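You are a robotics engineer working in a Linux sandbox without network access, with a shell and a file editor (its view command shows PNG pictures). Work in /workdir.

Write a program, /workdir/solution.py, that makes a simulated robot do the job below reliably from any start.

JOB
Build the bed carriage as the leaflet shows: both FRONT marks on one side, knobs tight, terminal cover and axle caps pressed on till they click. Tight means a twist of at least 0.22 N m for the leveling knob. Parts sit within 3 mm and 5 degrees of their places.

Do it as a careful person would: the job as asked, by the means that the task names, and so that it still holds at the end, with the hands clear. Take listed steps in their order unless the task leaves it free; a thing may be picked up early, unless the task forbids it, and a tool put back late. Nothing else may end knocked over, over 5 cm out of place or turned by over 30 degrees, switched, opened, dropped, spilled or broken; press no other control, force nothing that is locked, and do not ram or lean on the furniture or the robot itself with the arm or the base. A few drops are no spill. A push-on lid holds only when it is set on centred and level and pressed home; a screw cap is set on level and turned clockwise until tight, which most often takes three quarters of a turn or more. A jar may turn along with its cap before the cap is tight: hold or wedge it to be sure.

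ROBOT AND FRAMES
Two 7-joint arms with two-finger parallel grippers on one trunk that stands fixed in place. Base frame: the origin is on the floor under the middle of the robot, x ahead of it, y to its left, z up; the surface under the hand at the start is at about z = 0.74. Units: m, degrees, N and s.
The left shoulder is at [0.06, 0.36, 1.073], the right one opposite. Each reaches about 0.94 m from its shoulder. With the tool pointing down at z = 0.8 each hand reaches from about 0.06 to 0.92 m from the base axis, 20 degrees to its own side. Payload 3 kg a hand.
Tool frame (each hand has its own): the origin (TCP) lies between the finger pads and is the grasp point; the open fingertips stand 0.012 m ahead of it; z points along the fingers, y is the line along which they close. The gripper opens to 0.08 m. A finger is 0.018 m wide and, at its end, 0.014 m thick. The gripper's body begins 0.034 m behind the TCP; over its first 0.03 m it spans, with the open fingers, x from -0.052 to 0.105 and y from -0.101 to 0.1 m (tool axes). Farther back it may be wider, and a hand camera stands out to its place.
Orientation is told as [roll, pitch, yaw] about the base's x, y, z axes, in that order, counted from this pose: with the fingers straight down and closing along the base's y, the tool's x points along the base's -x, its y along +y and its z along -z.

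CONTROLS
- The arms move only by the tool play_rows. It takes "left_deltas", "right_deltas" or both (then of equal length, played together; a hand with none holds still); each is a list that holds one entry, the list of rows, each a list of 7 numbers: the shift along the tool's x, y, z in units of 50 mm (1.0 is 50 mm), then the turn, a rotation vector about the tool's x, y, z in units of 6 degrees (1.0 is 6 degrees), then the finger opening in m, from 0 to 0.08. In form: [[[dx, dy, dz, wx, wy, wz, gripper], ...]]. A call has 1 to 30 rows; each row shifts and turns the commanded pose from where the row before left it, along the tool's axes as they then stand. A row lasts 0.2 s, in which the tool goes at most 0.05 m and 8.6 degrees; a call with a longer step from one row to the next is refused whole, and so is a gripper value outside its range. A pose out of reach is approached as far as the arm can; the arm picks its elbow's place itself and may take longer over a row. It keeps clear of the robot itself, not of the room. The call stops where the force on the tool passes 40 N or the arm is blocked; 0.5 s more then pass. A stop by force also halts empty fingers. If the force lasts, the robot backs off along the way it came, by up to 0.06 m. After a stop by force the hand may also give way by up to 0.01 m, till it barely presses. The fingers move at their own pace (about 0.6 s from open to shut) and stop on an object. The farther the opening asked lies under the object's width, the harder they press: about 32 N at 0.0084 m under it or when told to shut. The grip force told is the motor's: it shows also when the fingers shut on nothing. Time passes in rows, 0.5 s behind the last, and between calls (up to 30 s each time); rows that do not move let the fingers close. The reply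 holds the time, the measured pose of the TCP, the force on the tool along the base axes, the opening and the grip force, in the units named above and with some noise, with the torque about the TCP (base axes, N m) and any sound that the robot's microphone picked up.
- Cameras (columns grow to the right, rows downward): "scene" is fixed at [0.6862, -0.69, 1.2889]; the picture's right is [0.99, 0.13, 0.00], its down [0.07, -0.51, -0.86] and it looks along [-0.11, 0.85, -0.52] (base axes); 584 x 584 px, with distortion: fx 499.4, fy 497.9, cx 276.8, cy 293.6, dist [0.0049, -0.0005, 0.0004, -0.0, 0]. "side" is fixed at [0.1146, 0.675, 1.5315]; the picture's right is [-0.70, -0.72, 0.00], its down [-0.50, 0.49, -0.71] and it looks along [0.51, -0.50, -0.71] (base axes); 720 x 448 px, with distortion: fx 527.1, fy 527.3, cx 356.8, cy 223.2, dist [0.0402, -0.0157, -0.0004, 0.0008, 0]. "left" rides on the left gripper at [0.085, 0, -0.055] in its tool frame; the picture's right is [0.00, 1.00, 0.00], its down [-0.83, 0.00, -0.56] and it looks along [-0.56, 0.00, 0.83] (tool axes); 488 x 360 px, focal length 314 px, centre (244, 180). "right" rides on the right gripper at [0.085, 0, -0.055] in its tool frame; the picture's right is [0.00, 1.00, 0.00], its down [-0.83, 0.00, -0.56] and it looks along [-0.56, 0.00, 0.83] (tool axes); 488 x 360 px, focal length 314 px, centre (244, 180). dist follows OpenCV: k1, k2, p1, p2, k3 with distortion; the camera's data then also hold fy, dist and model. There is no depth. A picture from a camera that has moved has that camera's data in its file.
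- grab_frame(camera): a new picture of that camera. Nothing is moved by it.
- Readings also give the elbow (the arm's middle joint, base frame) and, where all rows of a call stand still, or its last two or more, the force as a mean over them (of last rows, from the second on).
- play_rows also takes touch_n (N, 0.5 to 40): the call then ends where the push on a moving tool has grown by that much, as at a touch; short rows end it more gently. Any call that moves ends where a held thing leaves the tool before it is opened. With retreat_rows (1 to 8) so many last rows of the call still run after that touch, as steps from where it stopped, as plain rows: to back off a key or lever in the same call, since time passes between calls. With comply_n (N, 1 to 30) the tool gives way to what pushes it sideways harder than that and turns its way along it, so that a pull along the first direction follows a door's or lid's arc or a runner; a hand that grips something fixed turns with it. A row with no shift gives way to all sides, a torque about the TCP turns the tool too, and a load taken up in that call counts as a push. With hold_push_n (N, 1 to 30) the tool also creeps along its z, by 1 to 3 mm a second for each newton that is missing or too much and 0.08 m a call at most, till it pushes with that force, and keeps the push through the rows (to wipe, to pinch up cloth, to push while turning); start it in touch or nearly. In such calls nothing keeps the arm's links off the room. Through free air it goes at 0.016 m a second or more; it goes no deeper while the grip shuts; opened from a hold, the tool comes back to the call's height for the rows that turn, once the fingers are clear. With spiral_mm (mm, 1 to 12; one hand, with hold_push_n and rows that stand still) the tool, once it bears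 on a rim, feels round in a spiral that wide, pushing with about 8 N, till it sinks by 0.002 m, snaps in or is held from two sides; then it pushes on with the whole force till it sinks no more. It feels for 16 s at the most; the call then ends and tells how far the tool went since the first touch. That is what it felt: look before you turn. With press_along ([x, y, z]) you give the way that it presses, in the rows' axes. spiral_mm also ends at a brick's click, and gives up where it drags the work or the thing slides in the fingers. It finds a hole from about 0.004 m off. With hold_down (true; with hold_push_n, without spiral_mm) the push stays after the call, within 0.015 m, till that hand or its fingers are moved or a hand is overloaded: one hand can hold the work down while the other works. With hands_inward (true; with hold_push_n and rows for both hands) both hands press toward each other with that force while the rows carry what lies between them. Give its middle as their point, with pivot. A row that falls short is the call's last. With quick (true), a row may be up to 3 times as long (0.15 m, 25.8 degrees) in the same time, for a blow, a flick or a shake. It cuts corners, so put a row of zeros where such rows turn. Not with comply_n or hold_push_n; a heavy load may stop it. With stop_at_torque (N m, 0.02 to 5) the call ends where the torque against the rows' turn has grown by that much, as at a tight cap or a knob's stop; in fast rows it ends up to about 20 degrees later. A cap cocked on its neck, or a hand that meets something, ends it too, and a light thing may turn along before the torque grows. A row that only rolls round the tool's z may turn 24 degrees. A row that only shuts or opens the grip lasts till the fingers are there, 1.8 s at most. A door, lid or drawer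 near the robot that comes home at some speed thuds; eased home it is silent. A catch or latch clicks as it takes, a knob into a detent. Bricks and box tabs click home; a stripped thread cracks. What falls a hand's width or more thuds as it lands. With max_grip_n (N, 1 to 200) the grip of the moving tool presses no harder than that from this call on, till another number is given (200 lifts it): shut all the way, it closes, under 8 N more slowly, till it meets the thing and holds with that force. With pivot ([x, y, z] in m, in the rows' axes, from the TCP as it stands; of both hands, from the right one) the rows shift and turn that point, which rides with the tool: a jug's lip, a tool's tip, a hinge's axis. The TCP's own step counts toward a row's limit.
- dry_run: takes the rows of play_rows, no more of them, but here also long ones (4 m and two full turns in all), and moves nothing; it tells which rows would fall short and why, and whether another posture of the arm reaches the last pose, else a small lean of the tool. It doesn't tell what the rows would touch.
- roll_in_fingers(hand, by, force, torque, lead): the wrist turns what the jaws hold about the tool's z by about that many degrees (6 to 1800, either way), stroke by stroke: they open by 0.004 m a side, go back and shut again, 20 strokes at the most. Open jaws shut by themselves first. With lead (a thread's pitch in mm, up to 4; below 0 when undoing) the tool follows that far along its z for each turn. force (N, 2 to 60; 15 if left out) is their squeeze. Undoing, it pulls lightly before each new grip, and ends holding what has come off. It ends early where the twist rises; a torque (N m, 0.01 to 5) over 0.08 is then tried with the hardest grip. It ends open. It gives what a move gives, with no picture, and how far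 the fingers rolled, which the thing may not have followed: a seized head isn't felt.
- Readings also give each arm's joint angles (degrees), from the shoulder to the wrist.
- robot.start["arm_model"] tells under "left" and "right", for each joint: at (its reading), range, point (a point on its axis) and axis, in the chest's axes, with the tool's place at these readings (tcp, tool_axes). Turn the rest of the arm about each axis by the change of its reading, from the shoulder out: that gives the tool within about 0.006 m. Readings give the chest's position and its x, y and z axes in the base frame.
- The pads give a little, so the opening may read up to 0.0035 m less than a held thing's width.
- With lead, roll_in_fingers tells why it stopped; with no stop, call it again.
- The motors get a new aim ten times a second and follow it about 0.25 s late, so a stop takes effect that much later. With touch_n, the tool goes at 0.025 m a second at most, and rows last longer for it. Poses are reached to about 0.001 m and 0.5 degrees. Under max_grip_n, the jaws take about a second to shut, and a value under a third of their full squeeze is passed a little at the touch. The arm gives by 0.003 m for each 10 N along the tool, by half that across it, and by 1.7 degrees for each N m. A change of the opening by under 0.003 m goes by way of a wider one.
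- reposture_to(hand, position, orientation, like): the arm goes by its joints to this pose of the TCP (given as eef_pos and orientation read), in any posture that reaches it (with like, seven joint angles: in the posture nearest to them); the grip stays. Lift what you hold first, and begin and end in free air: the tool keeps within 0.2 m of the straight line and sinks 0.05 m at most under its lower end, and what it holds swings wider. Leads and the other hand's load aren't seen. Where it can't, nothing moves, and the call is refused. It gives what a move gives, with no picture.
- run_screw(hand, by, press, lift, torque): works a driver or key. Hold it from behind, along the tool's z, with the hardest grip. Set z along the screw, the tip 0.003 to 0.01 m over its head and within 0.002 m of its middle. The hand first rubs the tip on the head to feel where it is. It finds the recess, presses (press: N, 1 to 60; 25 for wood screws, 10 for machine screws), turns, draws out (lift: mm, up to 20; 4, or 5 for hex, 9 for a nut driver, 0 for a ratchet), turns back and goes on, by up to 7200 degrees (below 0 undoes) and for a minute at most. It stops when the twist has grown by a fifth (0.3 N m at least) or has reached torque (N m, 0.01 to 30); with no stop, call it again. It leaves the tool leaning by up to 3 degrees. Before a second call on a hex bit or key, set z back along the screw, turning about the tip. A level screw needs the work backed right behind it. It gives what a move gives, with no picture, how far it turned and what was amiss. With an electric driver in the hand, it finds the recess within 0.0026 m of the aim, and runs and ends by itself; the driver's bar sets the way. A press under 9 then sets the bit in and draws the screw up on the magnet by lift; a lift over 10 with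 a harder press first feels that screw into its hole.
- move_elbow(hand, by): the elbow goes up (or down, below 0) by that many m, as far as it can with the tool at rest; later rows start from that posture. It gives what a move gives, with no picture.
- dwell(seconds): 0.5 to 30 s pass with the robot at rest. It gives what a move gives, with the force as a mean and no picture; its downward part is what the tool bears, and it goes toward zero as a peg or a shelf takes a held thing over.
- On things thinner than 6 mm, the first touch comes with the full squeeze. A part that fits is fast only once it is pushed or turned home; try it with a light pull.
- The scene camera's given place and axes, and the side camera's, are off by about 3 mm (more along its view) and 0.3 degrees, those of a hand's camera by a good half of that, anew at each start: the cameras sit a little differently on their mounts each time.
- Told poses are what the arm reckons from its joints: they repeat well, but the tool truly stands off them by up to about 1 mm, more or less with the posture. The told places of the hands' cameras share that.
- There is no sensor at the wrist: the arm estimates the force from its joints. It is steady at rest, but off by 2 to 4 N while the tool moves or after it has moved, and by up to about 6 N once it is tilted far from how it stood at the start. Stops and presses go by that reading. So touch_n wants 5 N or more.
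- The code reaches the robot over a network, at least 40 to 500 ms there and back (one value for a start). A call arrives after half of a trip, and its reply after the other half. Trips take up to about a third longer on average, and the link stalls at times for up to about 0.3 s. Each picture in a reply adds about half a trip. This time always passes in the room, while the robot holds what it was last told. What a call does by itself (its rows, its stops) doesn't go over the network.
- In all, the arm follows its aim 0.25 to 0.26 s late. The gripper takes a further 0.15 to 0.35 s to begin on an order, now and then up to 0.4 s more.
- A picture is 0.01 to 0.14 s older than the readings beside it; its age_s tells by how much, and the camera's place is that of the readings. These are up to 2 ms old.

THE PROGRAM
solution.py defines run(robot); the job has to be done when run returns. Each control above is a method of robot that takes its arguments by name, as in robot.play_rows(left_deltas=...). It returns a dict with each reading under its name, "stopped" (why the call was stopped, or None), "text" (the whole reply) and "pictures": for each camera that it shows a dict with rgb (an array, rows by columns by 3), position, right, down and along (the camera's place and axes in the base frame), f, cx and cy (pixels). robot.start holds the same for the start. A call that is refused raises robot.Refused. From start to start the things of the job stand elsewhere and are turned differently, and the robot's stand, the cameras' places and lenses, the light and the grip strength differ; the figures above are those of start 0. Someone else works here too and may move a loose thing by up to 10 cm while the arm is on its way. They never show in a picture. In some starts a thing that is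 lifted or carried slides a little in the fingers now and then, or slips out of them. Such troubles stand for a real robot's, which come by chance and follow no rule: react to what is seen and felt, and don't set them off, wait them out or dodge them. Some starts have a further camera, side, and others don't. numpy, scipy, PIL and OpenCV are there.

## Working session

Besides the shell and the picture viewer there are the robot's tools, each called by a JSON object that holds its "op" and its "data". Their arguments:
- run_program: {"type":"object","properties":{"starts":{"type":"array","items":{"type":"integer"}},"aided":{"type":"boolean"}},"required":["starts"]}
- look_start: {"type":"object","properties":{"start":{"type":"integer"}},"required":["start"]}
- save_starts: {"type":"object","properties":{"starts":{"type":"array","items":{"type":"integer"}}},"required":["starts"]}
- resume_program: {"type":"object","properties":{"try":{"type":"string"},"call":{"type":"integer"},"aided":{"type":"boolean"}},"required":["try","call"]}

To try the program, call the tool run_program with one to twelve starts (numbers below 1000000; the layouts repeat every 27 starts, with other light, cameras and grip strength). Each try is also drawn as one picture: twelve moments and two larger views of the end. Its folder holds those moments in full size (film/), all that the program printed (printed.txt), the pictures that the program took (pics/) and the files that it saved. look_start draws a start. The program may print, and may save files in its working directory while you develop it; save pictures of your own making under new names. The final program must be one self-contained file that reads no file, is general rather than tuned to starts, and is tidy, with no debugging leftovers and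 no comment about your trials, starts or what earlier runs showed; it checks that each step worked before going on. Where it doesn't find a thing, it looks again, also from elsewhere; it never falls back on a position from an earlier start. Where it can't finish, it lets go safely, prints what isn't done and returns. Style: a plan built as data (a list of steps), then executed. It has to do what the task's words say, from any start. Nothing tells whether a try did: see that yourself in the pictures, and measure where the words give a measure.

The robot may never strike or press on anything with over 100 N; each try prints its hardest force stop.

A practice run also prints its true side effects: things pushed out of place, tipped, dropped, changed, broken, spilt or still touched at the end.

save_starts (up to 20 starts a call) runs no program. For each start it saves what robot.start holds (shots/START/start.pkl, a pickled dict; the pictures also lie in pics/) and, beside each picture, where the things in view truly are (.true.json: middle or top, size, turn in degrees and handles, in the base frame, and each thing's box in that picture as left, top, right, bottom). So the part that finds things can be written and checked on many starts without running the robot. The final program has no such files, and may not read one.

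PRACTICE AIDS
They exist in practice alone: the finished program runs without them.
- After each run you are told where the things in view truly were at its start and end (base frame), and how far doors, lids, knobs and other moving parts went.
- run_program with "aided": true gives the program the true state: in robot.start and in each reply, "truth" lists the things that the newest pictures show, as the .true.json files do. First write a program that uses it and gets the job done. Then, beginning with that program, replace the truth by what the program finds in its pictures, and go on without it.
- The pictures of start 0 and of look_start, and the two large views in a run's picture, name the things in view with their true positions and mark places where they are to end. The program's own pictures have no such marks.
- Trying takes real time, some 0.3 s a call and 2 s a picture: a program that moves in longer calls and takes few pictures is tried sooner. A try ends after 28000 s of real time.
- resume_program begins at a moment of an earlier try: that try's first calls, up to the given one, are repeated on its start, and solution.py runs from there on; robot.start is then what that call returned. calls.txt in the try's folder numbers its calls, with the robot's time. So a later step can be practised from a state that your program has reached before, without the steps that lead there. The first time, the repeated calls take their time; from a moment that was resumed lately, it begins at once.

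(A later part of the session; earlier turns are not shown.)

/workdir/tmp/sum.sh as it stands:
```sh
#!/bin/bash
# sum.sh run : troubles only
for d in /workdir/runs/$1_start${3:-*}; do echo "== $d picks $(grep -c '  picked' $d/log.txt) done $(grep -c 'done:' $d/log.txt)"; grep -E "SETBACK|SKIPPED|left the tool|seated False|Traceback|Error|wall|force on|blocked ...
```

```bash
cd /workdir && tmp/sum.sh 018 190
```

```text
== /workdir/runs/018_start36 picks 21 done 24
[26 c20] r 16 {} [751.9 55.5 835.2] [0.3, -10.1, 56.9] F [-0.8, 0.5, 0.0] o 0.0132 ['row 8: the held thing left the tool; SYNC']
[26 c20] SETBACK mount the cover at (69, 0): the cover left the fingers
[57 c41] I cover [631.3 141.5 746.8] tilt 180 err [ 0.3 0.5 -0.1] tilt 180 foot 0.74
[90 c54] SET DOWN cover [628.1 220.8 751.2] tilt 100
[109 c61] I cover [625.8 220.9 750.3] tilt 90 err [-0.1 0.9 0.3] tilt 90 foot 0.74
[142 c74] SET DOWN cover [629.6 220.2 748.4] tilt 10
[154 c80] I cover [631. 220.1 746.8] tilt 180 err [-0. 0.1 -0.1] tilt 180 foot 0.74
[180 c91] SET DOWN cover [630. 221. 760.3] tilt 95
[199 c100] I cover [629.1 220.7 755.3] tilt 90 err [0.1 0.6 0.3] tilt 90 foot 0.74
[226 c111] SET DOWN cover [629. 220.2 754.4] tilt 30
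[248 c122] I cover [631.5 217. 747. ] tilt 0 err [ 0.5 -0. -0.1] tilt 0 foot 0.74
[1165 c597] wall 1908
== /workdir/runs/018_start39 picks 16 done 24
[441 c239] l 9 {'stop_at_torque': 0.3} [868.3 77.5 790.6] [0.7, 34.5, 172.3] F [-1.4, 2.2, -0.1] T [-0.28, -0.14, -0.1] o 0.0447 ['row 8: the force on the tool passed its limit at 40 N (the 
[1214 c647] wall 2067
== /workdir/runs/018_start41 picks 6 done 6
[61 c33] SETBACK mount the spacer at (62, 68): LET FALL spacer at [554.7 503.3 835. ]
[102 c55] I spacer [569.4 467.3 749. ] tilt 0 err [ 0.4 -0.7 0. ] tilt 0 foot 0.74
[118 c61] SETBACK mount the spacer at (62, 68): LET FALL spacer at [583.9 425.8 835. ]
[165 c87] I spacer [597.1 412.5 752.5] tilt 90 err [ 0.1 -1.5 0.5] tilt 90 foot 0.744
[330 c165] SETBACK mount the spacer at (-62, 68): no spacer was found that can be taken
[447 c219] SETBACK mount the spacer at (-62, 68): no spacer was found that can be taken
[564 c274] SETBACK mount the spacer at (-62, 68): no spacer was found that can be taken
[677 c329] SETBACK mount the spacer at (-62, 68): no spacer was found that can be taken
[795 c385] SETBACK mount the spacer at (-62, 68): no spacer was found that can be taken
[912 c440] SETBACK mount the spacer at (-62, 68): no spacer was found that can be taken
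[912 c440] SETBACK stopped, because it could not mount the spacer at (-62, 68); not done: mount the spacer at (-62, 68); bring in the knobs; bring in the wheels; bring in the caps; mount the
[924 c442] wall 1120
== /workdir/runs/018_start42 picks 20 done 24
[51 c32] SETBACK mount the spacer at (62, 68): the fingers did not shut on the spacer
[86 c54] I spacer [835.3 486.5 749. ] tilt 0 err [ 0.3 -0.5 0. ] tilt 0 foot 0.74
[211 c120] l 13 {} [671.8 23.8 833.9] [0.2, -10.0, -25.0] F [0.5, -0.5, -1.0] o 0.022 ['row 7: the held thing left the tool; SYNC']
[211 c120] SETBACK mount the knob at (62, 68): the knob left the fingers
[245 c142] I knob [612.8 2.5 744.8] tilt 180 err [-0.2 -0.5 0. ] tilt 180 foot 0.74
[439 c259] SETBACK tighten the knob at (62, 68): the knob did not get tight
[551 c336] l 9 {} [814.5 -16. 834.4] [0.4, -19.8, -16.0] F [0.0, 0.0, -0.3] o 0.0238 ['row 9: the held thing left the tool; SYNC']
[551 c336] SETBACK mount the knob at (62, -68): the knob left the fingers
[583 c357] I knob [740.8 -94.6 749.2] tilt 0 err [-0.2 -0.6 0. ] tilt 0 foot 0.74
[983 c534] SET DOWN knob [ 676.6 -144.9 758.2] tilt 100
[1001 c542] I knob [ 674.6 -142.7 757.4] tilt 90 err [-0.6 -0.6 -0.6] tilt 90 foot 0.737
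[1035 c553] SET DOWN knob [ 675.8 -145.8 751.7] tilt 15
[1053 c560] I knob [ 675.5 -144.7 749.2] tilt 0 err [0.5 0.3 0. ] tilt 0 foot 0.74
[1312 c686] wall 1977
== /workdir/runs/018_start43 picks 17 done 24
[180 c92] SET DOWN cap [615.9 -31. 745.6] tilt 0
[985 c467] wall 1709
== /workdir/runs/018_start44 picks 20 done 21
[33 c21] SETBACK mount the cover at (69, 0): LET FALL cover at [611.1 268.7 835. ]
[64 c43] I cover nothing err [39.4 -4.6 -0.1] tilt 0 foot 0.74
[96 c65] I cover [537.6 251.8 747. ] tilt 0 err [ 0.6 -0.2 -0.1] tilt 0 foot 0.74
[150 c97] SETBACK mount the spacer at (62, -68): LET FALL spacer at [600.4 158.2 835. ]
[189 c121] I spacer [625.7 134.9 762.1] tilt 0 err [ 0.7 -1.1 0.1] tilt 0 foot 0.753
[245 c151] l 1 {} [487.9 365.8 761.8] [-0.2, -0.1, 0.1] F [0.9, -0.9, 1.8] o 0.0157 ['row 1: the held thing left the tool; SYNC']
[247 c152] SETBACK mount the spacer at (-62, 68): LET FALL spacer at [532.1 290.3 835. ]
[280 c176] I spacer [555.6 247.8 749. ] tilt 0 err [ 0.6 -0.2 0. ] tilt 0 foot 0.74
[443 c269] SETBACK mount the wheel at (0, -20): LET FALL wheel at [746. -11.8 835. ]
[475 c291] I wheel [733.5 -47.6 745. ] tilt 0 err [-0.5 -0.6 0. ] tilt 0 foot 0.74
[621 c373] JOINTS left [135.6, -40.0, -120.9, 102.2, -38.9, 61.2, 29.1] [699.8 298.8 950.7] [0.0, 0.2, 0.1] [0.278, 0.474, 1.2879]
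[628 c376] Traceback (most recent call last):
 raise KeyError('end of experiment')
KeyError: 'end of experiment'
[628 c376] wall 872
== /workdir/runs/018_start46 picks 22 done 21
[31 c20] SETBACK mount the cover at (69, 0): LET FALL cover at [583.7 37.1 835. ]
[63 c41] I cover [612.1 16.2 760.9] tilt 0 err [-0.9 0.2 0.8] tilt 0 foot 0.753
[104 c63] I spacer nothing err [ 39.8 -106.1 0. ] tilt 0 foot 0.74
[185 c110] I spacer nothing err [ 10.9 -60.4 -13. ] tilt 0 foot 0.753
[208 c119] SETBACK mount the spacer at (-62, -68): LET FALL plate at [623.1 237.3 855. ]
[246 c140] I spacer [630.8 411.8 749. ] tilt 0 err [-0.2 -0.2 0. ] tilt 0 foot 0.74
[287 c158] l 1 {} [650.4 360. 762. ] [-0.1, 0.0, -59.9] F [-0.6, -0.2, 1.3] o 0.0153 ['row 1: the held thing left the tool; SYNC']
[290 c159] SETBACK mount the spacer at (-62, 68): LET FALL spacer at [611.7 235.6 835. ]
[328 c183] I spacer [587.4 161.9 771.9] tilt 0 err [-0.6 -0.1 -0.1] tilt 0 foot 0.763
[342 c189] SETBACK mount the spacer at (-62, 68): LET FALL spacer at [567.4 94.9 835. ]
[381 c213] I spacer [552.7 44.4 763.9] tilt 0 err [ 0.7 -0.6 -0.1] tilt 0 foot 0.755
[429 c235] SETBACK mount the plate at (0, 0): LET FALL plate at [628.7 235.3 855. ]
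[581 c326] NOT PICKED wheel right lean -0>-0 yaw -60>60 cost 1.8 held None [ 653.9 -174.3 740. ] err [6.9 2.7 0. ] tilt 0 foot 0.74 o 0.0328 False
[600 c333] I wheel [ 646.6 -177.1 745. ] tilt 0 err [-0.4 -0.1 0. ] tilt 0 foot 0.74
[604 c335] NOT PICKED wheel right lean -0>-0 yaw -60>30 cost 1.5 held None [ 701.9 -160.1 740. ] err [-0.1 -0.1 0. ] tilt 0 foot 0.74 o 0.0325 False
[616 c341] SETBACK mount the wheel at (0, -20): LET FALL wheel at [ 627. -119.9 835. ]
[650 c362] I wheel [ 621.8 -101.3 758.9] tilt 0 err [-1.2 -0.3 0.9] tilt 0 foot 0.753
[670 c371] I wheel [ 701.9 -160.1 745. ] tilt 0 err [-0.1 -0.1 0. ] tilt 0 foot 0.74
[843 c458] Traceback (most recent call last):
 raise KeyError('end of experiment')
KeyError: 'end of experiment'
[843 c458] wall 1098
== /workdir/runs/018_start47 picks 5 done 10
[198 c116] SETBACK mount the plate at (0, 0): no plate was found that can be taken
[264 c169] SETBACK mount the plate at (0, 0): no plate was found that can be taken
[341 c224] SETBACK mount the plate at (0, 0): no plate was found that can be taken
[412 c279] SETBACK mount the plate at (0, 0): no plate was found that can be taken
[483 c332] SETBACK mount the plate at (0, 0): no plate was found that can be taken
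[558 c385] SETBACK mount the plate at (0, 0): no plate was found that can be taken
[558 c385] SETBACK stopped, because it could not mount the plate at (0, 0); not done: mount the plate at (0, 0); mount the knob at (62, 68); tighten the knob at (62, 68); mount the knob at (
[563 c387] wall 771
== /workdir/runs/018_start49 picks 10 done 17
[116 c69] l 1 {} [440.8 427.6 760.2] [0.1, 10.3, 15.0] F [-2.0, 1.0, 0.4] o 0.0156 ['row 1: the held thing left the tool; SYNC']
[236 c133] SETBACK mount the knob at (-62, 68): LET FALL knob at [ 501.8 -170.7 835. ]
[301 c189] SETBACK mount the knob at (-62, 68): no knob was found that can be taken
[360 c242] SETBACK mount the knob at (-62, 68): no knob was found that can be taken
[427 c297] SETBACK mount the knob at (-62, 68): no knob was found that can be taken
[489 c350] SETBACK mount the knob at (-62, 68): no knob was found that can be taken
[557 c405] SETBACK mount the knob at (-62, 68): no knob was found that can be taken
[557 c405] SETBACK stopped, because it could not mount the knob at (-62, 68); not done: mount the knob at (-62, 68); tighten the knob at (-62, 68); mount the wheel at (27, 20); mount the whe
[559 c406] wall 760
== /workdir/runs/018_start50 picks 21 done 21
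[39 c20] SETBACK mount the cover at (69, 0): LET FALL cover at [503.1 218.2 835. ]
[80 c42] I cover [506.3 212.1 747. ] tilt 0 err [ 0.3 -0.9 -0.1] tilt 0 foot 0.74
[125 c64] I spacer [477.6 285.5 749. ] tilt 0 err [-0.4 -0.5 0. ] tilt 0 foot 0.74
[258 c125] I spacer nothing err [-0.4 -0.5 0. ] tilt 0 foot 0.74
[281 c134] SET DOWN plate [621.6 312.6 760.2] tilt 0
[316 c154] I spacer [478.1 285.3 749. ] tilt 0 err [ 0.1 -0.7 0. ] tilt 0 foot 0.74
[330 c160] SETBACK mount the spacer at (-62, 68): LET FALL spacer at [477.9 285.2 835. ]
[376 c186] I spacer [487.2 239.7 747.9] tilt 90 err [ 0.2 -0.3 -0.1] tilt 90 foot 0.738
[409 c198] SET DOWN spacer [494.5 229.3 751.5] tilt 170
[432 c207] I spacer [491.6 230.8 749. ] tilt 0 err [-0.4 -0.2 0. ] tilt 0 foot 0.74
[446 c213] SETBACK mount the spacer at (-62, 68): LET FALL spacer at [491.3 230.6 835. ]
[488 c237] I spacer [513.6 184.8 749. ] tilt 0 err [-0.4 -0.2 0. ] tilt 0 foot 0.74
[863 c417] Traceback (most recent call last):
 raise KeyError('end of experiment')
KeyError: 'end of experiment'
[863 c417] wall 1111
```

```bash
cd /workdir && grep -vE "^\[[0-9]+ c[0-9]+\]      [lr] " runs/018_start47/log.txt | cut -c1-260 | head -50; echo; grep -E "flutes|tighten|stop_at" runs/018_start42/log.txt | cut -c1-230 | head -70
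```

```text
[15 c14] stock plate (721,511) | cover (626,-24!) | spacer (616,270!) (629,446!) (656,390!) (840,170!) | knob (650,-128!) (703,-213!) (783,-223!) (631,-293!) | wheel (1047,300!) (838,4!) (580,-107!) (716,-295!) (796,-286!) +16? | cap (740,-140!) (803,-176!) (8
[15 c14] bed [759.3  10.3 753. ] 0.07 stand (array([ 10., 254., -13.]), 0.0) leaflet (array([180.2,  52. , -13. ]), 15.7) mounts [array([-0.6,  0.3,  2. ]), array([-0.4,  0.5, -1.4])]
[15 c14] done: survey the table
[31 c20]   picked terminal cover left  lean -20>-20 yaw -82>0 cost 11.3 held [-2.9 -0.  16.5] [626.6 -23.6 740. ] err [-0.4  0.4 -0.1] tilt 0 yaw 9.0 foot 0.74 o 0.0307 False
[36 c23]   bed local [759.2   9.8 753. ] 0.11 0.87 load err [-0.8  0.5 -0.2] tilt 0 yaw 90.0 foot 0.774
[40 c24]   on at [ 0.3 -0.   0.1] click True
[42 c27]   bed local [759.2   9.9 753. ] 0.09 0.87 
[42 c27]   seated True [95.6  3.1] err [-0.8  0.1 -0.1] tilt 0 yaw 90.0 foot 0.753
[42 c27] done: mount the terminal cover at (69, 0)
[53 c32]   picked silicone spacer left  lean -10>-10 yaw -15>-15 cost 2.7 held [ 2.7  0.  14.7] [838.7 169.7 740. ] err [-0.3 -0.3  0. ] tilt 0 yaw 173.0 foot 0.74 o 0.0157 False
[57 c35]   bed local [759.4   9.9 753. ] 0.11 0.77 load err [-0.3 -0.4 -0.7] tilt 0 yaw 173.0 foot 0.799
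[62 c36]   on at [-0.2 -0.1 -0.3] click False
[64 c39]   bed local [759.2   9.7 753. ] 0.13 0.75 
[64 c39]   seated True [81.1  5.1] err [-0.9 -0.1  0. ] tilt 0 yaw 173.0 foot 0.753
[64 c39] done: mount the silicone spacer at (62, 68)
[75 c44]   picked silicone spacer left  lean 35>35 yaw -15>-210 cost 8.1 held [-9.7 -0.  13. ] [615.9 269.9 740. ] err [-1.1  0.9  0. ] tilt 0 yaw 164.0 foot 0.74 o 0.0154 False
[83 c47]   bed local [758.7  10.2 753. ] 0.13 0.79 load err [ 0.2 -1.  -0.2] tilt 1 yaw -31.0 foot 0.799
[94 c49]   on at [ 1.1 -0.1 -0.3] click False
[96 c52]   bed local [757.9  10.8 753. ] 0.13 1.0 
[96 c52]   seated True [69.   5.9] err [-2.  1.  0.] tilt 0 yaw -30.0 foot 0.753
[96 c52] done: mount the silicone spacer at (62, -68)
[111 c57]   picked silicone spacer left  lean -0>-0 yaw 0>-30 cost 2.7 held [ 0.7  0.  12.6] [656.  389.7 740. ] err [ 0.  -0.3  0. ] tilt 0 yaw 85.0 foot 0.74 o 0.0157 False
[116 c60]   bed local [758.7  11.2 753. ] 0.15 0.84 load err [-0.1  0.5  0.4] tilt 0 yaw 55.0 foot 0.798
[123 c62]   on at [ 0.6  0.1 -0. ] click False
[126 c65]   bed local [758.9  10.8 753. ] 0.2 0.89 
[126 c65]   seated True [77.2  4.1] err [-0.9 -0.5  0. ] tilt 0 yaw 55.0 foot 0.753
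[126 c65] done: mount the silicone spacer at (-62, -68)
[136 c70]   picked silicone spacer left  lean -0>-0 yaw -0>-30 cost 3.1 held [ 0.6 -0.  12.4] [629.3 445.2 740. ] err [-0.7  0.2  0. ] tilt 0 yaw 150.0 foot 0.74 o 0.0157 False
[142 c73]   bed local [759.5  10.9 753. ] 0.19 0.97 load err [-1.2 -0.3 -0.2] tilt 0 yaw 121.0 foot 0.8
[147 c74]   on at [ 0.5 -0.1 -0.3] click False
[149 c77]   bed local [759.6  10.6 753. ] 0.18 0.83 
[149 c77]   seated True [77.3  2.9] err [-0.6  0.4  0. ] tilt 0 yaw 121.0 foot 0.753
[149 c77] done: mount the silicone spacer at (-62, 68)
[149 c77] done: bring in the leveling knobs
[149 c77] done: bring in the guide wheels
[149 c77] done: bring in the axle caps
[167 c90] stock plate (721,512) | knob (650,-126) (704,-213) (783,-223) (631,-293) | wheel (1046,300) (580,-110) (716,-295) (796,-286) +1? | cap (741,-142) (804,-176) (838,-141)
[182 c103] stock plate (721,512) | knob (650,-126) (703,-213) (783,-223) (631,-293) | wheel (580,-110) (715,-296) (795,-287) +1? | cap (741,-142) (803,-176) (838,-141)
[198 c116] stock plate (721,511) | knob (650,-126) (703,-213) (783,-223) (631,-293) | wheel (580,-110) (715,-296) (795,-287) (1045,299!) (851,-100!) | cap (741,-142) (803,-176) (838,-141)
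[198 c116] SETBACK mount the carriage plate at (0, 0): no carriage plate was found that can be taken
[216 c130] stock plate (721,511) | knob (650,-126) (703,-213) (783,-223) (631,-293) | wheel (580,-110) (715,-296) (795,-287) (1047,299!) | cap (741,-142) (803,-176) (838,-141)
[231 c143] stock plate (721,511) | knob (650,-126) (703,-213) (783,-223) (631,-293) | wheel (580,-110) (715,-296) (795,-287) | cap (741,-142) (803,-176) (838,-141)
[247 c156] stock plate (721,512) | knob (650,-126) (703,-213) (783,-223) (631,-293) | wheel (580,-110) (715,-296) (795,-287) | cap (741,-142) (803,-176) (838,-141)
[264 c169] stock plate (722,512) | knob (650,-126) (703,-213) (783,-223) (631,-293) | wheel (580,-110) (715,-296) (795,-287) (1050,302!) | cap (741,-142) (803,-176) (838,-141)
[264 c169] SETBACK mount the carriage plate at (0, 0): no carriage plate was found that can be taken
[284 c183] stock plate (721,512) | knob (650,-126) (703,-213) (783,-223) (631,-293) | wheel (580,-110) (715,-296) (795,-287) | cap (741,-142) (803,-176) (838,-141)
[299 c192]   UNWOUND left [2.5, 13.8, -16.8, 112.2, 4.6, 54.4, -16.3] -> [-10.8, 13.4, -2.8, 111.8, 0.8, 55.0, -14.2] 3.1
[305 c198] stock plate (721,512) | knob (650,-126) (703,-213) (783,-223) (631,-293) | wheel (580,-110) (715,-296) (795,-287) (1048,300!) | cap (741,-142) (803,-176) (838,-141)
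[323 c211] stock plate (720,512) | knob (650,-126) (703,-213) (783,-223) (631,-293) | wheel (580,-110) (715,-296) (795,-287) | cap (741,-142) (803,-176) (838,-141)
[341 c224] stock plate (721,512) | knob (650,-126) (703,-213) (783,-223) (631,-293) | wheel (580,-110) (715,-296) (795,-287) (1044,298!) | cap (741,-142) (803,-176) (838,-141)

[345 c182]      l 25 {'stop_at_torque': 0.3} [821.2 128.1 790.8] [-0.2, 0.1, -125.5] F [-0.2, 0.1, -1.4] T [-0.08, -0.13, 0.07] o 0.0352 ['row 9: the torque grew by the amount asked; SYNC']
[354 c186]   flutes 0.02 at -3.9 fit [ 0.3 -2.4  0.7] true -4.2 -112.0 [0.776, 0.79]
[356 c188]   flutes 0.017 at 5.4 fit [ 0.3 -2.   0.2] true 5.8 -120.0 [0.776, 0.79]
[362 c192]      l 25 {'stop_at_torque': 0.3} [821.2 127.9 791. ] [0.1, 0.0, 65.8] F [2.0, 0.5, 0.8] T [0.05, 0.04, -0.1] o 0.035 ['row 2: the torque grew by the amount asked; SYNC']
[366 c196]   flutes 0.02 at 0.7 fit [ 0.5 -2.   0.5] true 0.8 -107.0 [0.776, 0.79]
[367 c198]   flutes 0.017 at 7.2 fit [ 0.7 -1.6  0.2] true 7.8 -118.0 [0.776, 0.79]
[374 c202]      l 25 {'stop_at_torque': 0.3} [821.4 128.5 790.3] [-0.1, 0.1, 66.4] F [0.1, 1.1, 0.6] T [0.16, 0.13, 0.06] o 0.035 ['row 2: the torque grew by the amount asked; SYNC']
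[377 c206]   flutes 0.02 at -2.0 fit [ 0.4 -1.9  0.4] true -2.2 -110.0 [0.776, 0.79]
[379 c208]   flutes 0.018 at 7.5 fit [ 0.4 -1.8  0.1] true 7.8 -118.0 [0.776, 0.79]
[385 c212]      l 25 {'stop_at_torque': 0.3} [821.9 129.4 790.8] [0.1, 0.1, 67.9] F [2.8, 0.1, -0.9] T [0.14, -0.11, 0.1] o 0.0348 ['row 2: the torque grew by the amount asked; SYNC']
[389 c216]   flutes 0.021 at -0.5 fit [ 0.1 -1.8  0.2] true -0.2 -108.0 [0.776, 0.79]
[391 c218]   flutes 0.02 at 7.2 fit [ 0.3 -1.8  0.5] true 7.8 -118.0 [0.776, 0.79]
[397 c222]      l 25 {'stop_at_torque': 0.3} [821.4 127.9 790.7] [0.1, 0.1, 63.8] F [-0.4, 1.6, -0.4] T [-0.05, -0.25, -0.16] o 0.035 ['row 2: the torque grew by the amount asked; SYNC']
[401 c226]   flutes 0.02 at -2.4 fit [ 0.4 -2.8  0.6] true -2.2 -110.0 [0.776, 0.79]
[403 c228]   flutes 0.018 at 7.2 fit [ 0.5 -1.9  0.6] true 7.8 -118.0 [0.776, 0.79]
[409 c232]      l 25 {'stop_at_torque': 0.3} [821.4 128.2 790.7] [0.2, 0.1, 68.4] F [-2.1, 0.6, 0.8] T [-0.02, -0.13, 0.06] o 0.035 ['row 2: the torque grew by the amount asked; SYNC']
[413 c236]   flutes 0.02 at 0.9 fit [ 0.4 -1.9  0.4] true 0.8 -107.0 [0.776, 0.79]
[415 c238]   flutes 0.019 at 7.3 fit [ 0.4 -1.6  0.4] true 7.8 -118.0 [0.776, 0.79]
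[421 c242]      l 25 {'stop_at_torque': 0.3} [821.6 128.7 790.6] [0.2, 0.1, 65.8] F [0.5, 0.8, -1.3] T [-0.11, -0.04, 0.0] o 0.035 ['row 2: the torque grew by the amount asked; SYNC']
[425 c246]   flutes 0.022 at 0.3 fit [ 0.4 -2.3  0.4] true -0.2 -108.0 [0.776, 0.79]
[427 c248]   flutes 0.02 at 7.1 fit [ 0.1 -1.9  0.3] true 7.8 -118.0 [0.776, 0.79]
[432 c252]      l 25 {'stop_at_torque': 0.3} [821.4 128.7 790.6] [0.1, -0.1, 68.7] F [-0.5, -0.2, -0.3] T [-0.04, -0.02, 0.14] o 0.035 ['row 2: the torque grew by the amount asked; SYNC']
[436 c256]   flutes 0.019 at 3.4 fit [ 0.6 -2.2  0.4] true 2.8 -105.0 [0.776, 0.79]
[438 c258]   flutes 0.02 at 7.5 fit [ 0.3 -1.7  0.5] true 7.8 -118.0 [0.776, 0.79]
[439 c259] SETBACK tighten the leveling knob at (62, 68): the knob did not get tight
[465 c279]      l 25 {'stop_at_torque': 0.3} [821.9 129.  790.3] [0.1, 0.0, 62.8] F [-1.2, 0.0, 0.0] T [0.07, -0.1, 0.02] o 0.035 ['row 2: the torque grew by the amount asked; SYNC']
[469 c283]   flutes 0.02 at -3.2 fit [ 0.8 -2.3  0.5] true -3.2 -111.0 [0.776, 0.79]
[471 c285]   flutes 0.02 at 6.1 fit [ 0.4 -2.1  0.3] true 6.8 -119.0 [0.776, 0.79]
[476 c289]      l 25 {'stop_at_torque': 0.3} [821.4 128.1 790.9] [0.2, 0.2, 66.7] F [0.1, 0.9, -0.1] T [-0.19, 0.01, 0.11] o 0.035 ['row 2: the torque grew by the amount asked; SYNC']
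[481 c293]   flutes 0.019 at -1.5 fit [ 0.8 -1.9  0.2] true -1.2 -109.0 [0.776, 0.79]
[483 c295]   flutes 0.018 at 7.3 fit [ 0.4 -1.8  0.2] true 7.8 -118.0 [0.776, 0.79]
[490 c299]      l 25 {'stop_at_torque': 0.3} [821.8 128.3 790.2] [0.0, -0.2, 64.9] F [-0.6, -1.1, -0.1] T [-0.09, -0.31, -0.06] o 0.035 ['row 2: the torque grew by the amount asked; SYNC']
[494 c303]   flutes 0.018 at -1.1 fit [ 0.5 -2.1  0.2] true -1.2 -109.0 [0.776, 0.79]
[496 c305]   flutes 0.018 at 7.4 fit [ 0.5 -1.8  0.6] true 7.8 -118.0 [0.776, 0.79]
[502 c309]      l 25 {'stop_at_torque': 0.3} [821.3 128.3 790.6] [0.0, -0.1, 62.3] F [-0.8, 0.9, 1.5] T [0.15, -0.03, 0.0] o 0.035 ['row 2: the torque grew by the amount asked; SYNC']
[506 c313]   flutes 0.019 at -3.7 fit [ 0.3 -1.9  0.5] true -3.2 -111.0 [0.776, 0.79]
[508 c315]   flutes 0.02 at 5.0 fit [ 0.9 -1.3  0.3] true 5.8 -120.0 [0.776, 0.79]
[527 c322]      l 25 {'stop_at_torque': 0.3} [822.  128.1 790.2] [-0.2, -0.1, -54.2] F [-0.6, -0.5, 0.2] T [0.0, -0.09, 0.13] o 0.0348 ['row 6: the torque grew by the amount asked; SYNC']
[534 c326]   flutes 0.02 at -3.9 fit [ 1.  -2.1  0.6] true -4.2 -130.0 [0.776, 0.79]
[536 c328]   flutes 0.022 at -4.6 fit [ 0.5 -1.2  0.2] true -4.2 -130.0 [0.776, 0.79]
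[538 c330] done: tighten the leveling knob at (62, 68)
[826 c471]   flutes 0.009 at -0.7 fit [-1.6 -1.8 -1.6] true -0.2 -108.0 [0.776, 0.79]
[828 c473]   flutes 0.017 at -1.0 fit [-1.6 -1.7 -1.2] true -0.2 -108.0 [0.776, 0.79]
[831 c475] done: tighten the leveling knob at (62, -68)
[932 c513]      r 25 {'stop_at_torque': 0.3} [698.5  -7.8 790.2] [0.1, -0.1, 21.2] F [1.2, 0.6, 2.0] T [-0.03, -0.01, 0.05] o 0.035 ['row 11: the torque grew by the amount asked; SYNC']
[941 c517]   flutes 0.019 at -8.3 fit [0.7 1.1 1.4] true -8.8 -153.0 [0.776, 0.79]
[943 c519]   flutes 0.025 at 8.0 fit [ 0.3 -0.   0.8] true -8.8 -153.0 [0.776, 0.79]
[946 c521] done: tighten the leveling knob at (-62, -68)
[1144 c597]      l 25 {'stop_at_torque': 0.3} [698.  128.8 790.9] [0.1, 0.0, -141.0] F [0.6, -2.2, -1.7] T [-0.05, -0.25, -0.08] o 0.035 ['row 11: the torque grew by the amount asked; SYNC']
[1153 c601]   flutes 0.022 at -8.4 fit [-0.6 -2.2  0.8] true -6.9 101.0 [0.776, 0.79]
[1155 c603]   flutes 0.018 at -6.9 fit [-1.2 -1.5  0.5] true -5.9 84.0 [0.776, 0.79]
[1158 c605] done: tighten the leveling knob at (-62, 68)
```

```bash
cd /workdir && cat tmp/sv.py tmp/ld.py tmp/plan1.py; ls runs/018_start47/v*.pkl | head -30
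```

```text
import sys,pickle,numpy as np,cv2
out,cols,scale=sys.argv[1],int(sys.argv[2]),float(sys.argv[3])
ims=[]
for f in sys.argv[4:]:
    r,n=f.split(':')
    d=pickle.load(open(f'/workdir/runs/{r}/v{int(n):03d}.pkl','rb'))
    p=list(d['pictures'].values())[0]
    im=cv2.resize(np.ascontiguousarray(p['rgb'][...,::-1]),None,fx=scale,fy=scale,interpolation=cv2.INTER_CUBIC)
    cv2.putText(im,f,(4,14),0,0.5,(0,255,255),1);ims.append(im)
while len(ims)%cols: ims.append(ims[0]*0)
cv2.imwrite(out,np.vstack([np.hstack(ims[i:i+cols]) for i in range(0,len(ims),cols)]))
import sys,pickle,glob,numpy as np,cv2
sys.path.insert(0,'/workdir')
import main as M
from main import *
np.set_printoptions(precision=1,suppress=True,linewidth=200)
def load(r,n):
    d=pickle.load(open(f'/workdir/runs/{r}/v{int(n):03d}.pkl','rb'))
    v=View(list(d['pictures'].values())[0],d['mount'],d['gain'],d['opening']); d['tool']=Pose(*d['pose']); d['side']=list(d['pictures'])[0]
    return v,d
def calls(r): return sorted(int(f.split('/v')[-1][:-4]) for f in glob.glob(f'/workdir/runs/{r}/v*.pkl'))
KINDS={k.name:k for k in SMALL_KINDS+(PLATE,)}
BEDX={}
import sys,time,pickle,glob,json
exec(open('/workdir/main.py').read())
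np.set_printoptions(precision=0,suppress=True,linewidth=200)
class R: Refused=KeyError
def setup(s):
    r=R(); r.start=pickle.load(open(f'/workdir/shots/{s}/start.pkl','rb')); B=Builder(r)
    b=spot_bed([View(p,opening=.08 if k in('left','right') else None) for k,p in r.start['pictures'].items()])
    b.at[:2]=np.round((b.at[:2]-.01)/.05)*.05+.01
    B.bench=be=Bench(b); be.stand=Pose(b.at+[.014,.253,-.013])
    T={tuple(t['centre']):t for f in glob.glob(f'/workdir/shots/{s}/pics/*.true.json') for t in json.load(open(f))['things']}
    for t in T.values():
        k=[k for k in SMALL_KINDS+(PLATE,) if k.name==t['name']][0]
        be.loose.append(Thing(k,Pose([*t['centre'][:2],t['centre'][2]-.0145 if k is PLATE else .74],turn('z',t['yaw']+90) if k.symmetry else np.eye(3))))
    be.ground=np.vstack([be.bed(NEST),be.stand(STAND)]+[t.points() for t in be.loose])
    for h in B.hands: h.aim=h.rest
    return B,be,b
if __name__=='__main__':
  for s in (map(int,sys.argv[1:]) if len(sys.argv)>1 else range(27)):
    B,be,b=setup(s); out=[];t0=time.time()
    def desc(tr): return f'{tr.thing.kind.name.split()[1][:2]}:{tr.hand.side[0]}'+(f'{tr.hand.angles(tr.end)[1]:.0f}' if abs(tr.hand.angles(tr.end)[1])>1 else '')
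    def pick(tr): be.loose.remove(tr.thing); B.hand=tr.hand; B.tr=tr; return True
    def sd(e,known): p=e*B.tr.start.inverse()*B.tr.thing.pose; be.loose.append(Thing(B.tr.thing.kind,p)); out.append(f'{{{desc(B.tr)}>{(p.at-b.at)[:2]*1e3}}}')
    B.pick=pick;B.set_down=sd;be.take_stock=lambda v:None;B.sweep=lambda *a:None
    for st in PLAN:
        if st.action=='bring_in': B.bring_in(st); continue
        if st.action!='mount':
            k=be.mounted[st.seat]; k.pose=k.pose.shifted(-THREAD*UP)
            out[-1]+='('+','.join(str(plan_strokes(h,k.pose.at,be.obstacles(but=k))[1]) for h in B.hands)+')'; continue
        try: out.append(desc(B.fetch(st)))
        except Setback as e: out.append(f'FAIL[{st.kind.name} left {len(be.parts(st.kind))}]')
        be.mounted[st.seat]=Thing(st.kind,be.seat(st))
    print(s,' '.join(out),round(time.time()-t0),flush=True)
runs/018_start47/v003.pkl
runs/018_start47/v005.pkl
runs/018_start47/v007.pkl
runs/018_start47/v010.pkl
runs/018_start47/v012.pkl
runs/018_start47/v014.pkl
runs/018_start47/v017.pkl
runs/018_start47/v023.pkl
runs/018_start47/v027.pkl
runs/018_start47/v029.pkl
runs/018_start47/v035.pkl
runs/018_start47/v039.pkl
runs/018_start47/v041.pkl
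runs/018_start47/v047.pkl
runs/018_start47/v052.pkl
runs/018_start47/v054.pkl
runs/018_start47/v060.pkl
runs/018_start47/v065.pkl
runs/018_start47/v067.pkl
runs/018_start47/v073.pkl
runs/018_start47/v077.pkl
runs/018_start47/v079.pkl
runs/018_start47/v081.pkl
runs/018_start47/v083.pkl
runs/018_start47/v086.pkl
runs/018_start47/v088.pkl
runs/018_start47/v090.pkl
runs/018_start47/v092.pkl
runs/018_start47/v094.pkl
runs/018_start47/v096.pkl
```

```bash
cd /workdir && for s in 39 43 36; do echo == $s; grep -E "flutes|tighten|stop_at" runs/018_start$s/log.txt | sed -E "s/\{'stop_at_torque': 0.3\}//; s/the torque grew by the amount asked; SYNC/TQ/" | cut -c1-250; done; sed -n 178,200p runs/018_start42/calls.txt | cut -c1-200
```

```text
== 39
[417 c219]      l 9  [870.   78.6 793.9] [-0.2, 35.1, 150.6] F [-2.3, 1.5, -1.2] T [-0.17, -0.21, -0.01] o 0.0451 ['row 5: TQ']
[421 c223]   flutes 0.03 at -1.8 fit [1.8 0.2 0. ] true -2.1 -164.0 [0.776, 0.79]
[423 c225]   flutes 0.033 at 8.7 fit [ 2.2 -0.3  0.2] true 8.8 -171.0 [0.776, 0.79]
[429 c229]      l 9  [869.6  77.1 794.2] [-0.1, 35.1, -150.4] F [-2.5, 3.8, -1.4] T [-0.36, -0.39, -0.06] o 0.0351 ['row 2: TQ']
[433 c233]   flutes 0.027 at -2.7 fit [ 2.2 -0.3  0.3] true -3.1 -165.0 [0.776, 0.79]
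[434 c235]   flutes 0.031 at -7.7 fit [ 2.2 -0.4 -0.1] true -7.2 -169.0 [0.776, 0.79]
[441 c239]      l 9  [868.3  77.5 790.6] [0.7, 34.5, 172.3] F [-1.4, 2.2, -0.1] T [-0.28, -0.14, -0.1] o 0.0447 ['row 8: the force on the tool passed its limit at 40 N (the readings are from after the stop); SYNC']
[445 c243]   flutes 0.025 at 8.1 fit [ 1.7  0.  -0. ] true 7.8 -172.0 [0.776, 0.79]
[447 c245]   flutes 0.036 at 7.0 fit [ 2.3 -0.5  0.1] true 6.8 -173.0 [0.776, 0.79]
[450 c247] done: tighten the leveling knob at (62, 68)
[736 c415]   flutes 0.019 at 0.3 fit [-0.1  0.2 -1. ] true 0.8 -35.0 [0.776, 0.79]
[737 c417]   flutes 0.037 at 6.2 fit [-0.5 -0.4 -1.9] true 5.8 -48.0 [0.776, 0.79]
[743 c421]      r 7  [870.2 -58.2 793.7] [0.0, 30.2, -149.8] F [0.9, -0.3, 2.4] T [-0.13, 0.49, 0.48] o 0.0349 ['row 2: TQ']
[747 c425]   flutes 0.02 at 6.5 fit [ 0.3 -0.4 -1.5] true 5.8 -48.0 [0.776, 0.79]
[749 c427]   flutes 0.038 at 5.6 fit [-0.   0.1 -1.6] true 5.8 -48.0 [0.776, 0.79]
[752 c429] done: tighten the leveling knob at (62, -68)
[854 c466]      r 25  [747.5 -58.7 789.8] [-0.1, -0.1, 36.4] F [-0.3, 1.4, -0.3] T [-0.36, 0.14, 0.02] o 0.0349 ['row 9: TQ']
[862 c470]   flutes 0.021 at -4.9 fit [1.7 1.1 0.9] true -5.7 -78.0 [0.776, 0.79]
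[864 c472]   flutes 0.025 at -4.8 fit [3.  1.2 1.8] true -3.7 -94.0 [0.776, 0.79]
[867 c474] done: tighten the leveling knob at (-62, -68)
[1027 c544]      r 17  [747.6  77.8 792.1] [0.1, -9.9, 65.4] F [-2.2, -0.8, -0.5] T [-0.25, 0.03, 0.13] o 0.0349 ['row 4: TQ']
[1031 c548]   flutes 0.018 at -1.9 fit [ 1.1 -2.8  1.2] true 0.2 -144.0 [0.776, 0.79]
[1033 c550]   flutes 0.015 at 7.3 fit [-0.3 -3.1  1.3] true -8.8 -153.0 [0.776, 0.79]
[1039 c554]      r 17  [747.5  78.2 792.4] [-0.1, -10.1, 87.6] F [4.9, 2.8, -1.2] T [0.0, -0.08, -0.06] o 0.0349 ['row 2: TQ']
[1044 c558]   flutes 0.019 at 3.5 fit [ 0.7 -2.5  0.8] true 5.2 -157.0 [0.776, 0.79]
[1045 c560]   flutes 0.019 at 2.4 fit [-0.7 -2.7  1. ] true 4.2 -158.0 [0.776, 0.79]
[1049 c562] done: tighten the leveling knob at (-62, 68)
== 43
[362 c176]      l 17  [823.3  77.5 791.8] [0.0, -10.1, -14.4] F [1.7, 0.8, 0.6] T [-0.2, -0.08, -0.1] o 0.0348 ['row 5: TQ']
[367 c180]   flutes 0.023 at -3.9 fit [-1.2 -1.4  0.9] true -2.0 -128.0 [0.776, 0.79]
[369 c182]   flutes 0.025 at -4.0 fit [-2.  -0.3  0.8] true -3.0 -129.0 [0.776, 0.79]
[372 c184] done: tighten the leveling knob at (62, 68)
[554 c266]      r 15  [823.3 -59.9 791.5] [0.0, -10.0, -28.2] F [-0.2, -1.9, -0.7] T [0.22, -0.01, 0.08] o 0.0451 ['row 8: TQ']
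[561 c270]   flutes 0.006 at -4.5 fit [-2.2 -4.6  3.1] true -2.0 -128.0 [0.776, 0.79]
[562 c272]   flutes 0.017 at -4.4 fit [-2.6 -3.7  2.8] true -6.0 -132.0 [0.776, 0.79]
[566 c274] done: tighten the leveling knob at (62, -68)
[670 c315]   flutes 0.019 at 2.7 fit [0.3 0.1 2.4] true 2.2 -106.0 [0.776, 0.79]
[672 c317]   flutes 0.025 at 0.3 fit [ 0.8 -0.4  2.5] true 1.2 -107.0 [0.776, 0.79]
[675 c319] done: tighten the leveling knob at (-62, -68)
[778 c357]      r 25  [699.3  77.4 790.3] [0.1, -0.1, 43.3] F [0.4, 1.2, 0.2] T [0.06, -0.04, 0.01] o 0.0351 ['row 9: TQ']
[787 c361]   flutes 0.017 at 0.9 fit [1.1 1.3 2.9] true 0.3 -90.0 [0.776, 0.79]
[788 c363]   flutes 0.018 at 4.9 fit [1.7 0.8 2.7] true 3.3 -105.0 [0.776, 0.79]
[794 c367]      r 25  [698.8  77.2 789.6] [0.0, 0.0, -137.1] F [0.5, -0.8, 0.4] T [0.34, 0.27, -0.05] o 0.0351 ['row 2: TQ']
[798 c371]   flutes 0.016 at 0.7 fit [1.1 1.7 3.3] true -0.7 -109.0 [0.776, 0.79]
[800 c373]   flutes 0.015 at -1.5 fit [2.1 0.6 2.5] true -1.7 -110.0 [0.776, 0.79]
[802 c375] done: tighten the leveling knob at (-62, 68)
== 36
[597 c305]   flutes 0.013 at 4.6 fit [-0.2 -0.4 -0.9] true 4.1 -104.0 [0.776, 0.79]
[598 c307]   flutes 0.016 at 2.7 fit [ 0.   0.1 -1.3] true 3.1 -105.0 [0.776, 0.79]
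[601 c309] done: tighten the leveling knob at (62, 68)
[776 c391]      r 15  [ 821.9 -108.2  791. ] [-0.3, 9.5, 138.8] F [0.8, 1.2, -0.2] T [-0.09, -0.02, -0.06] o 0.035 ['row 6: TQ']
[782 c395]   flutes 0.018 at 7.0 fit [1.7 1.1 1.2] true 8.1 -118.0 [0.776, 0.79]
[783 c397]   flutes 0.021 at -8.0 fit [1.8 0.6 1.1] true -8.9 -135.0 [0.776, 0.79]
[788 c401]      r 15  [ 822.  -107.5  792.4] [0.0, 10.1, -148.1] F [0.8, -1.5, 2.3] T [-0.02, 0.11, 0.0] o 0.035 ['row 2: TQ']
[792 c405]   flutes 0.015 at 1.4 fit [1.5 1.3 1.1] true 1.1 -125.0 [0.776, 0.79]
[794 c407]   flutes 0.021 at -7.7 fit [2.  0.5 1. ] true -7.9 -134.0 [0.776, 0.79]
[799 c411]      r 15  [ 821.7 -108.2  791.6] [-0.3, 9.9, -143.5] F [-1.7, -0.8, 1.0] T [-0.13, -0.15, 0.22] o 0.035 ['row 2: TQ']
[803 c415]   flutes 0.013 at -8.8 fit [2.  1.4 1.3] true -8.9 -135.0 [0.776, 0.79]
[804 c417]   flutes 0.019 at -8.7 fit [1.6 0.8 0.7] true -8.9 -135.0 [0.776, 0.79]
[807 c419] done: tighten the leveling knob at (62, -68)
[894 c456]      r 25  [ 698.3 -107.8  790. ] [0.1, 0.1, 4.7] F [0.2, 0.6, 0.1] T [0.11, -0.06, -0.1] o 0.035 ['row 10: TQ']
[904 c460]   flutes 0.018 at -2.6 fit [2.  1.  0.8] true -3.0 -111.0 [0.776, 0.79]
[906 c462]   flutes 0.023 at -6.2 fit [2.1 0.7 1. ] true -6.0 -114.0 [0.776, 0.79]
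[911 c466]      r 25  [ 698.6 -107.8  790.1] [0.0, 0.1, 172.3] F [-1.6, -1.9, 1.4] T [0.02, 0.05, -0.18] o 0.0347 ['row 3: TQ']
[916 c470]   flutes 0.018 at 7.6 fit [1.2 1.8 1. ] true 7.0 -119.0 [0.776, 0.79]
[918 c472]   flutes 0.023 at 5.5 fit [0.9 0.4 0.7] true 6.0 -120.0 [0.776, 0.79]
[920 c474] done: tighten the leveling knob at (-62, -68)
[1013 c511]      r 25  [697.9  28.4 790.3] [0.0, 0.3, 18.4] F [-0.2, 1.0, 0.1] T [-0.09, -0.16, -0.02] o 0.035 ['row 10: TQ']
[1023 c515]   flutes 0.018 at -6.4 fit [1.1 2.8 1.6] true -8.1 -98.0 [0.776, 0.79]
[1024 c517]   flutes 0.02 at -8.4 fit [1.7 1.8 0.6] true 8.9 -99.0 [0.776, 0.79]
[1027 c519] done: tighten the leveling knob at (-62, 68)
178 332.9 s play_rows
179 339.3 s play_rows
180 340.2 s play_rows
181 341.8 s play_rows
182 345.0 s play_rows
183 346.2 s play_rows
184 352.3 s play_rows
185 354.1 s play_rows
186 354.3 s grab_frame
187 355.8 s play_rows
188 356.0 s grab_frame
189 357.4 s play_rows
190 358.9 s play_rows
191 360.6 s play_rows
192 361.6 s play_rows
193 362.9 s play_rows
194 363.8 s play_rows
195 365.5 s play_rows
196 365.7 s grab_frame
197 367.3 s play_rows
198 367.5 s grab_frame
199 369.2 s play_rows
200 370.7 s play_rows
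```

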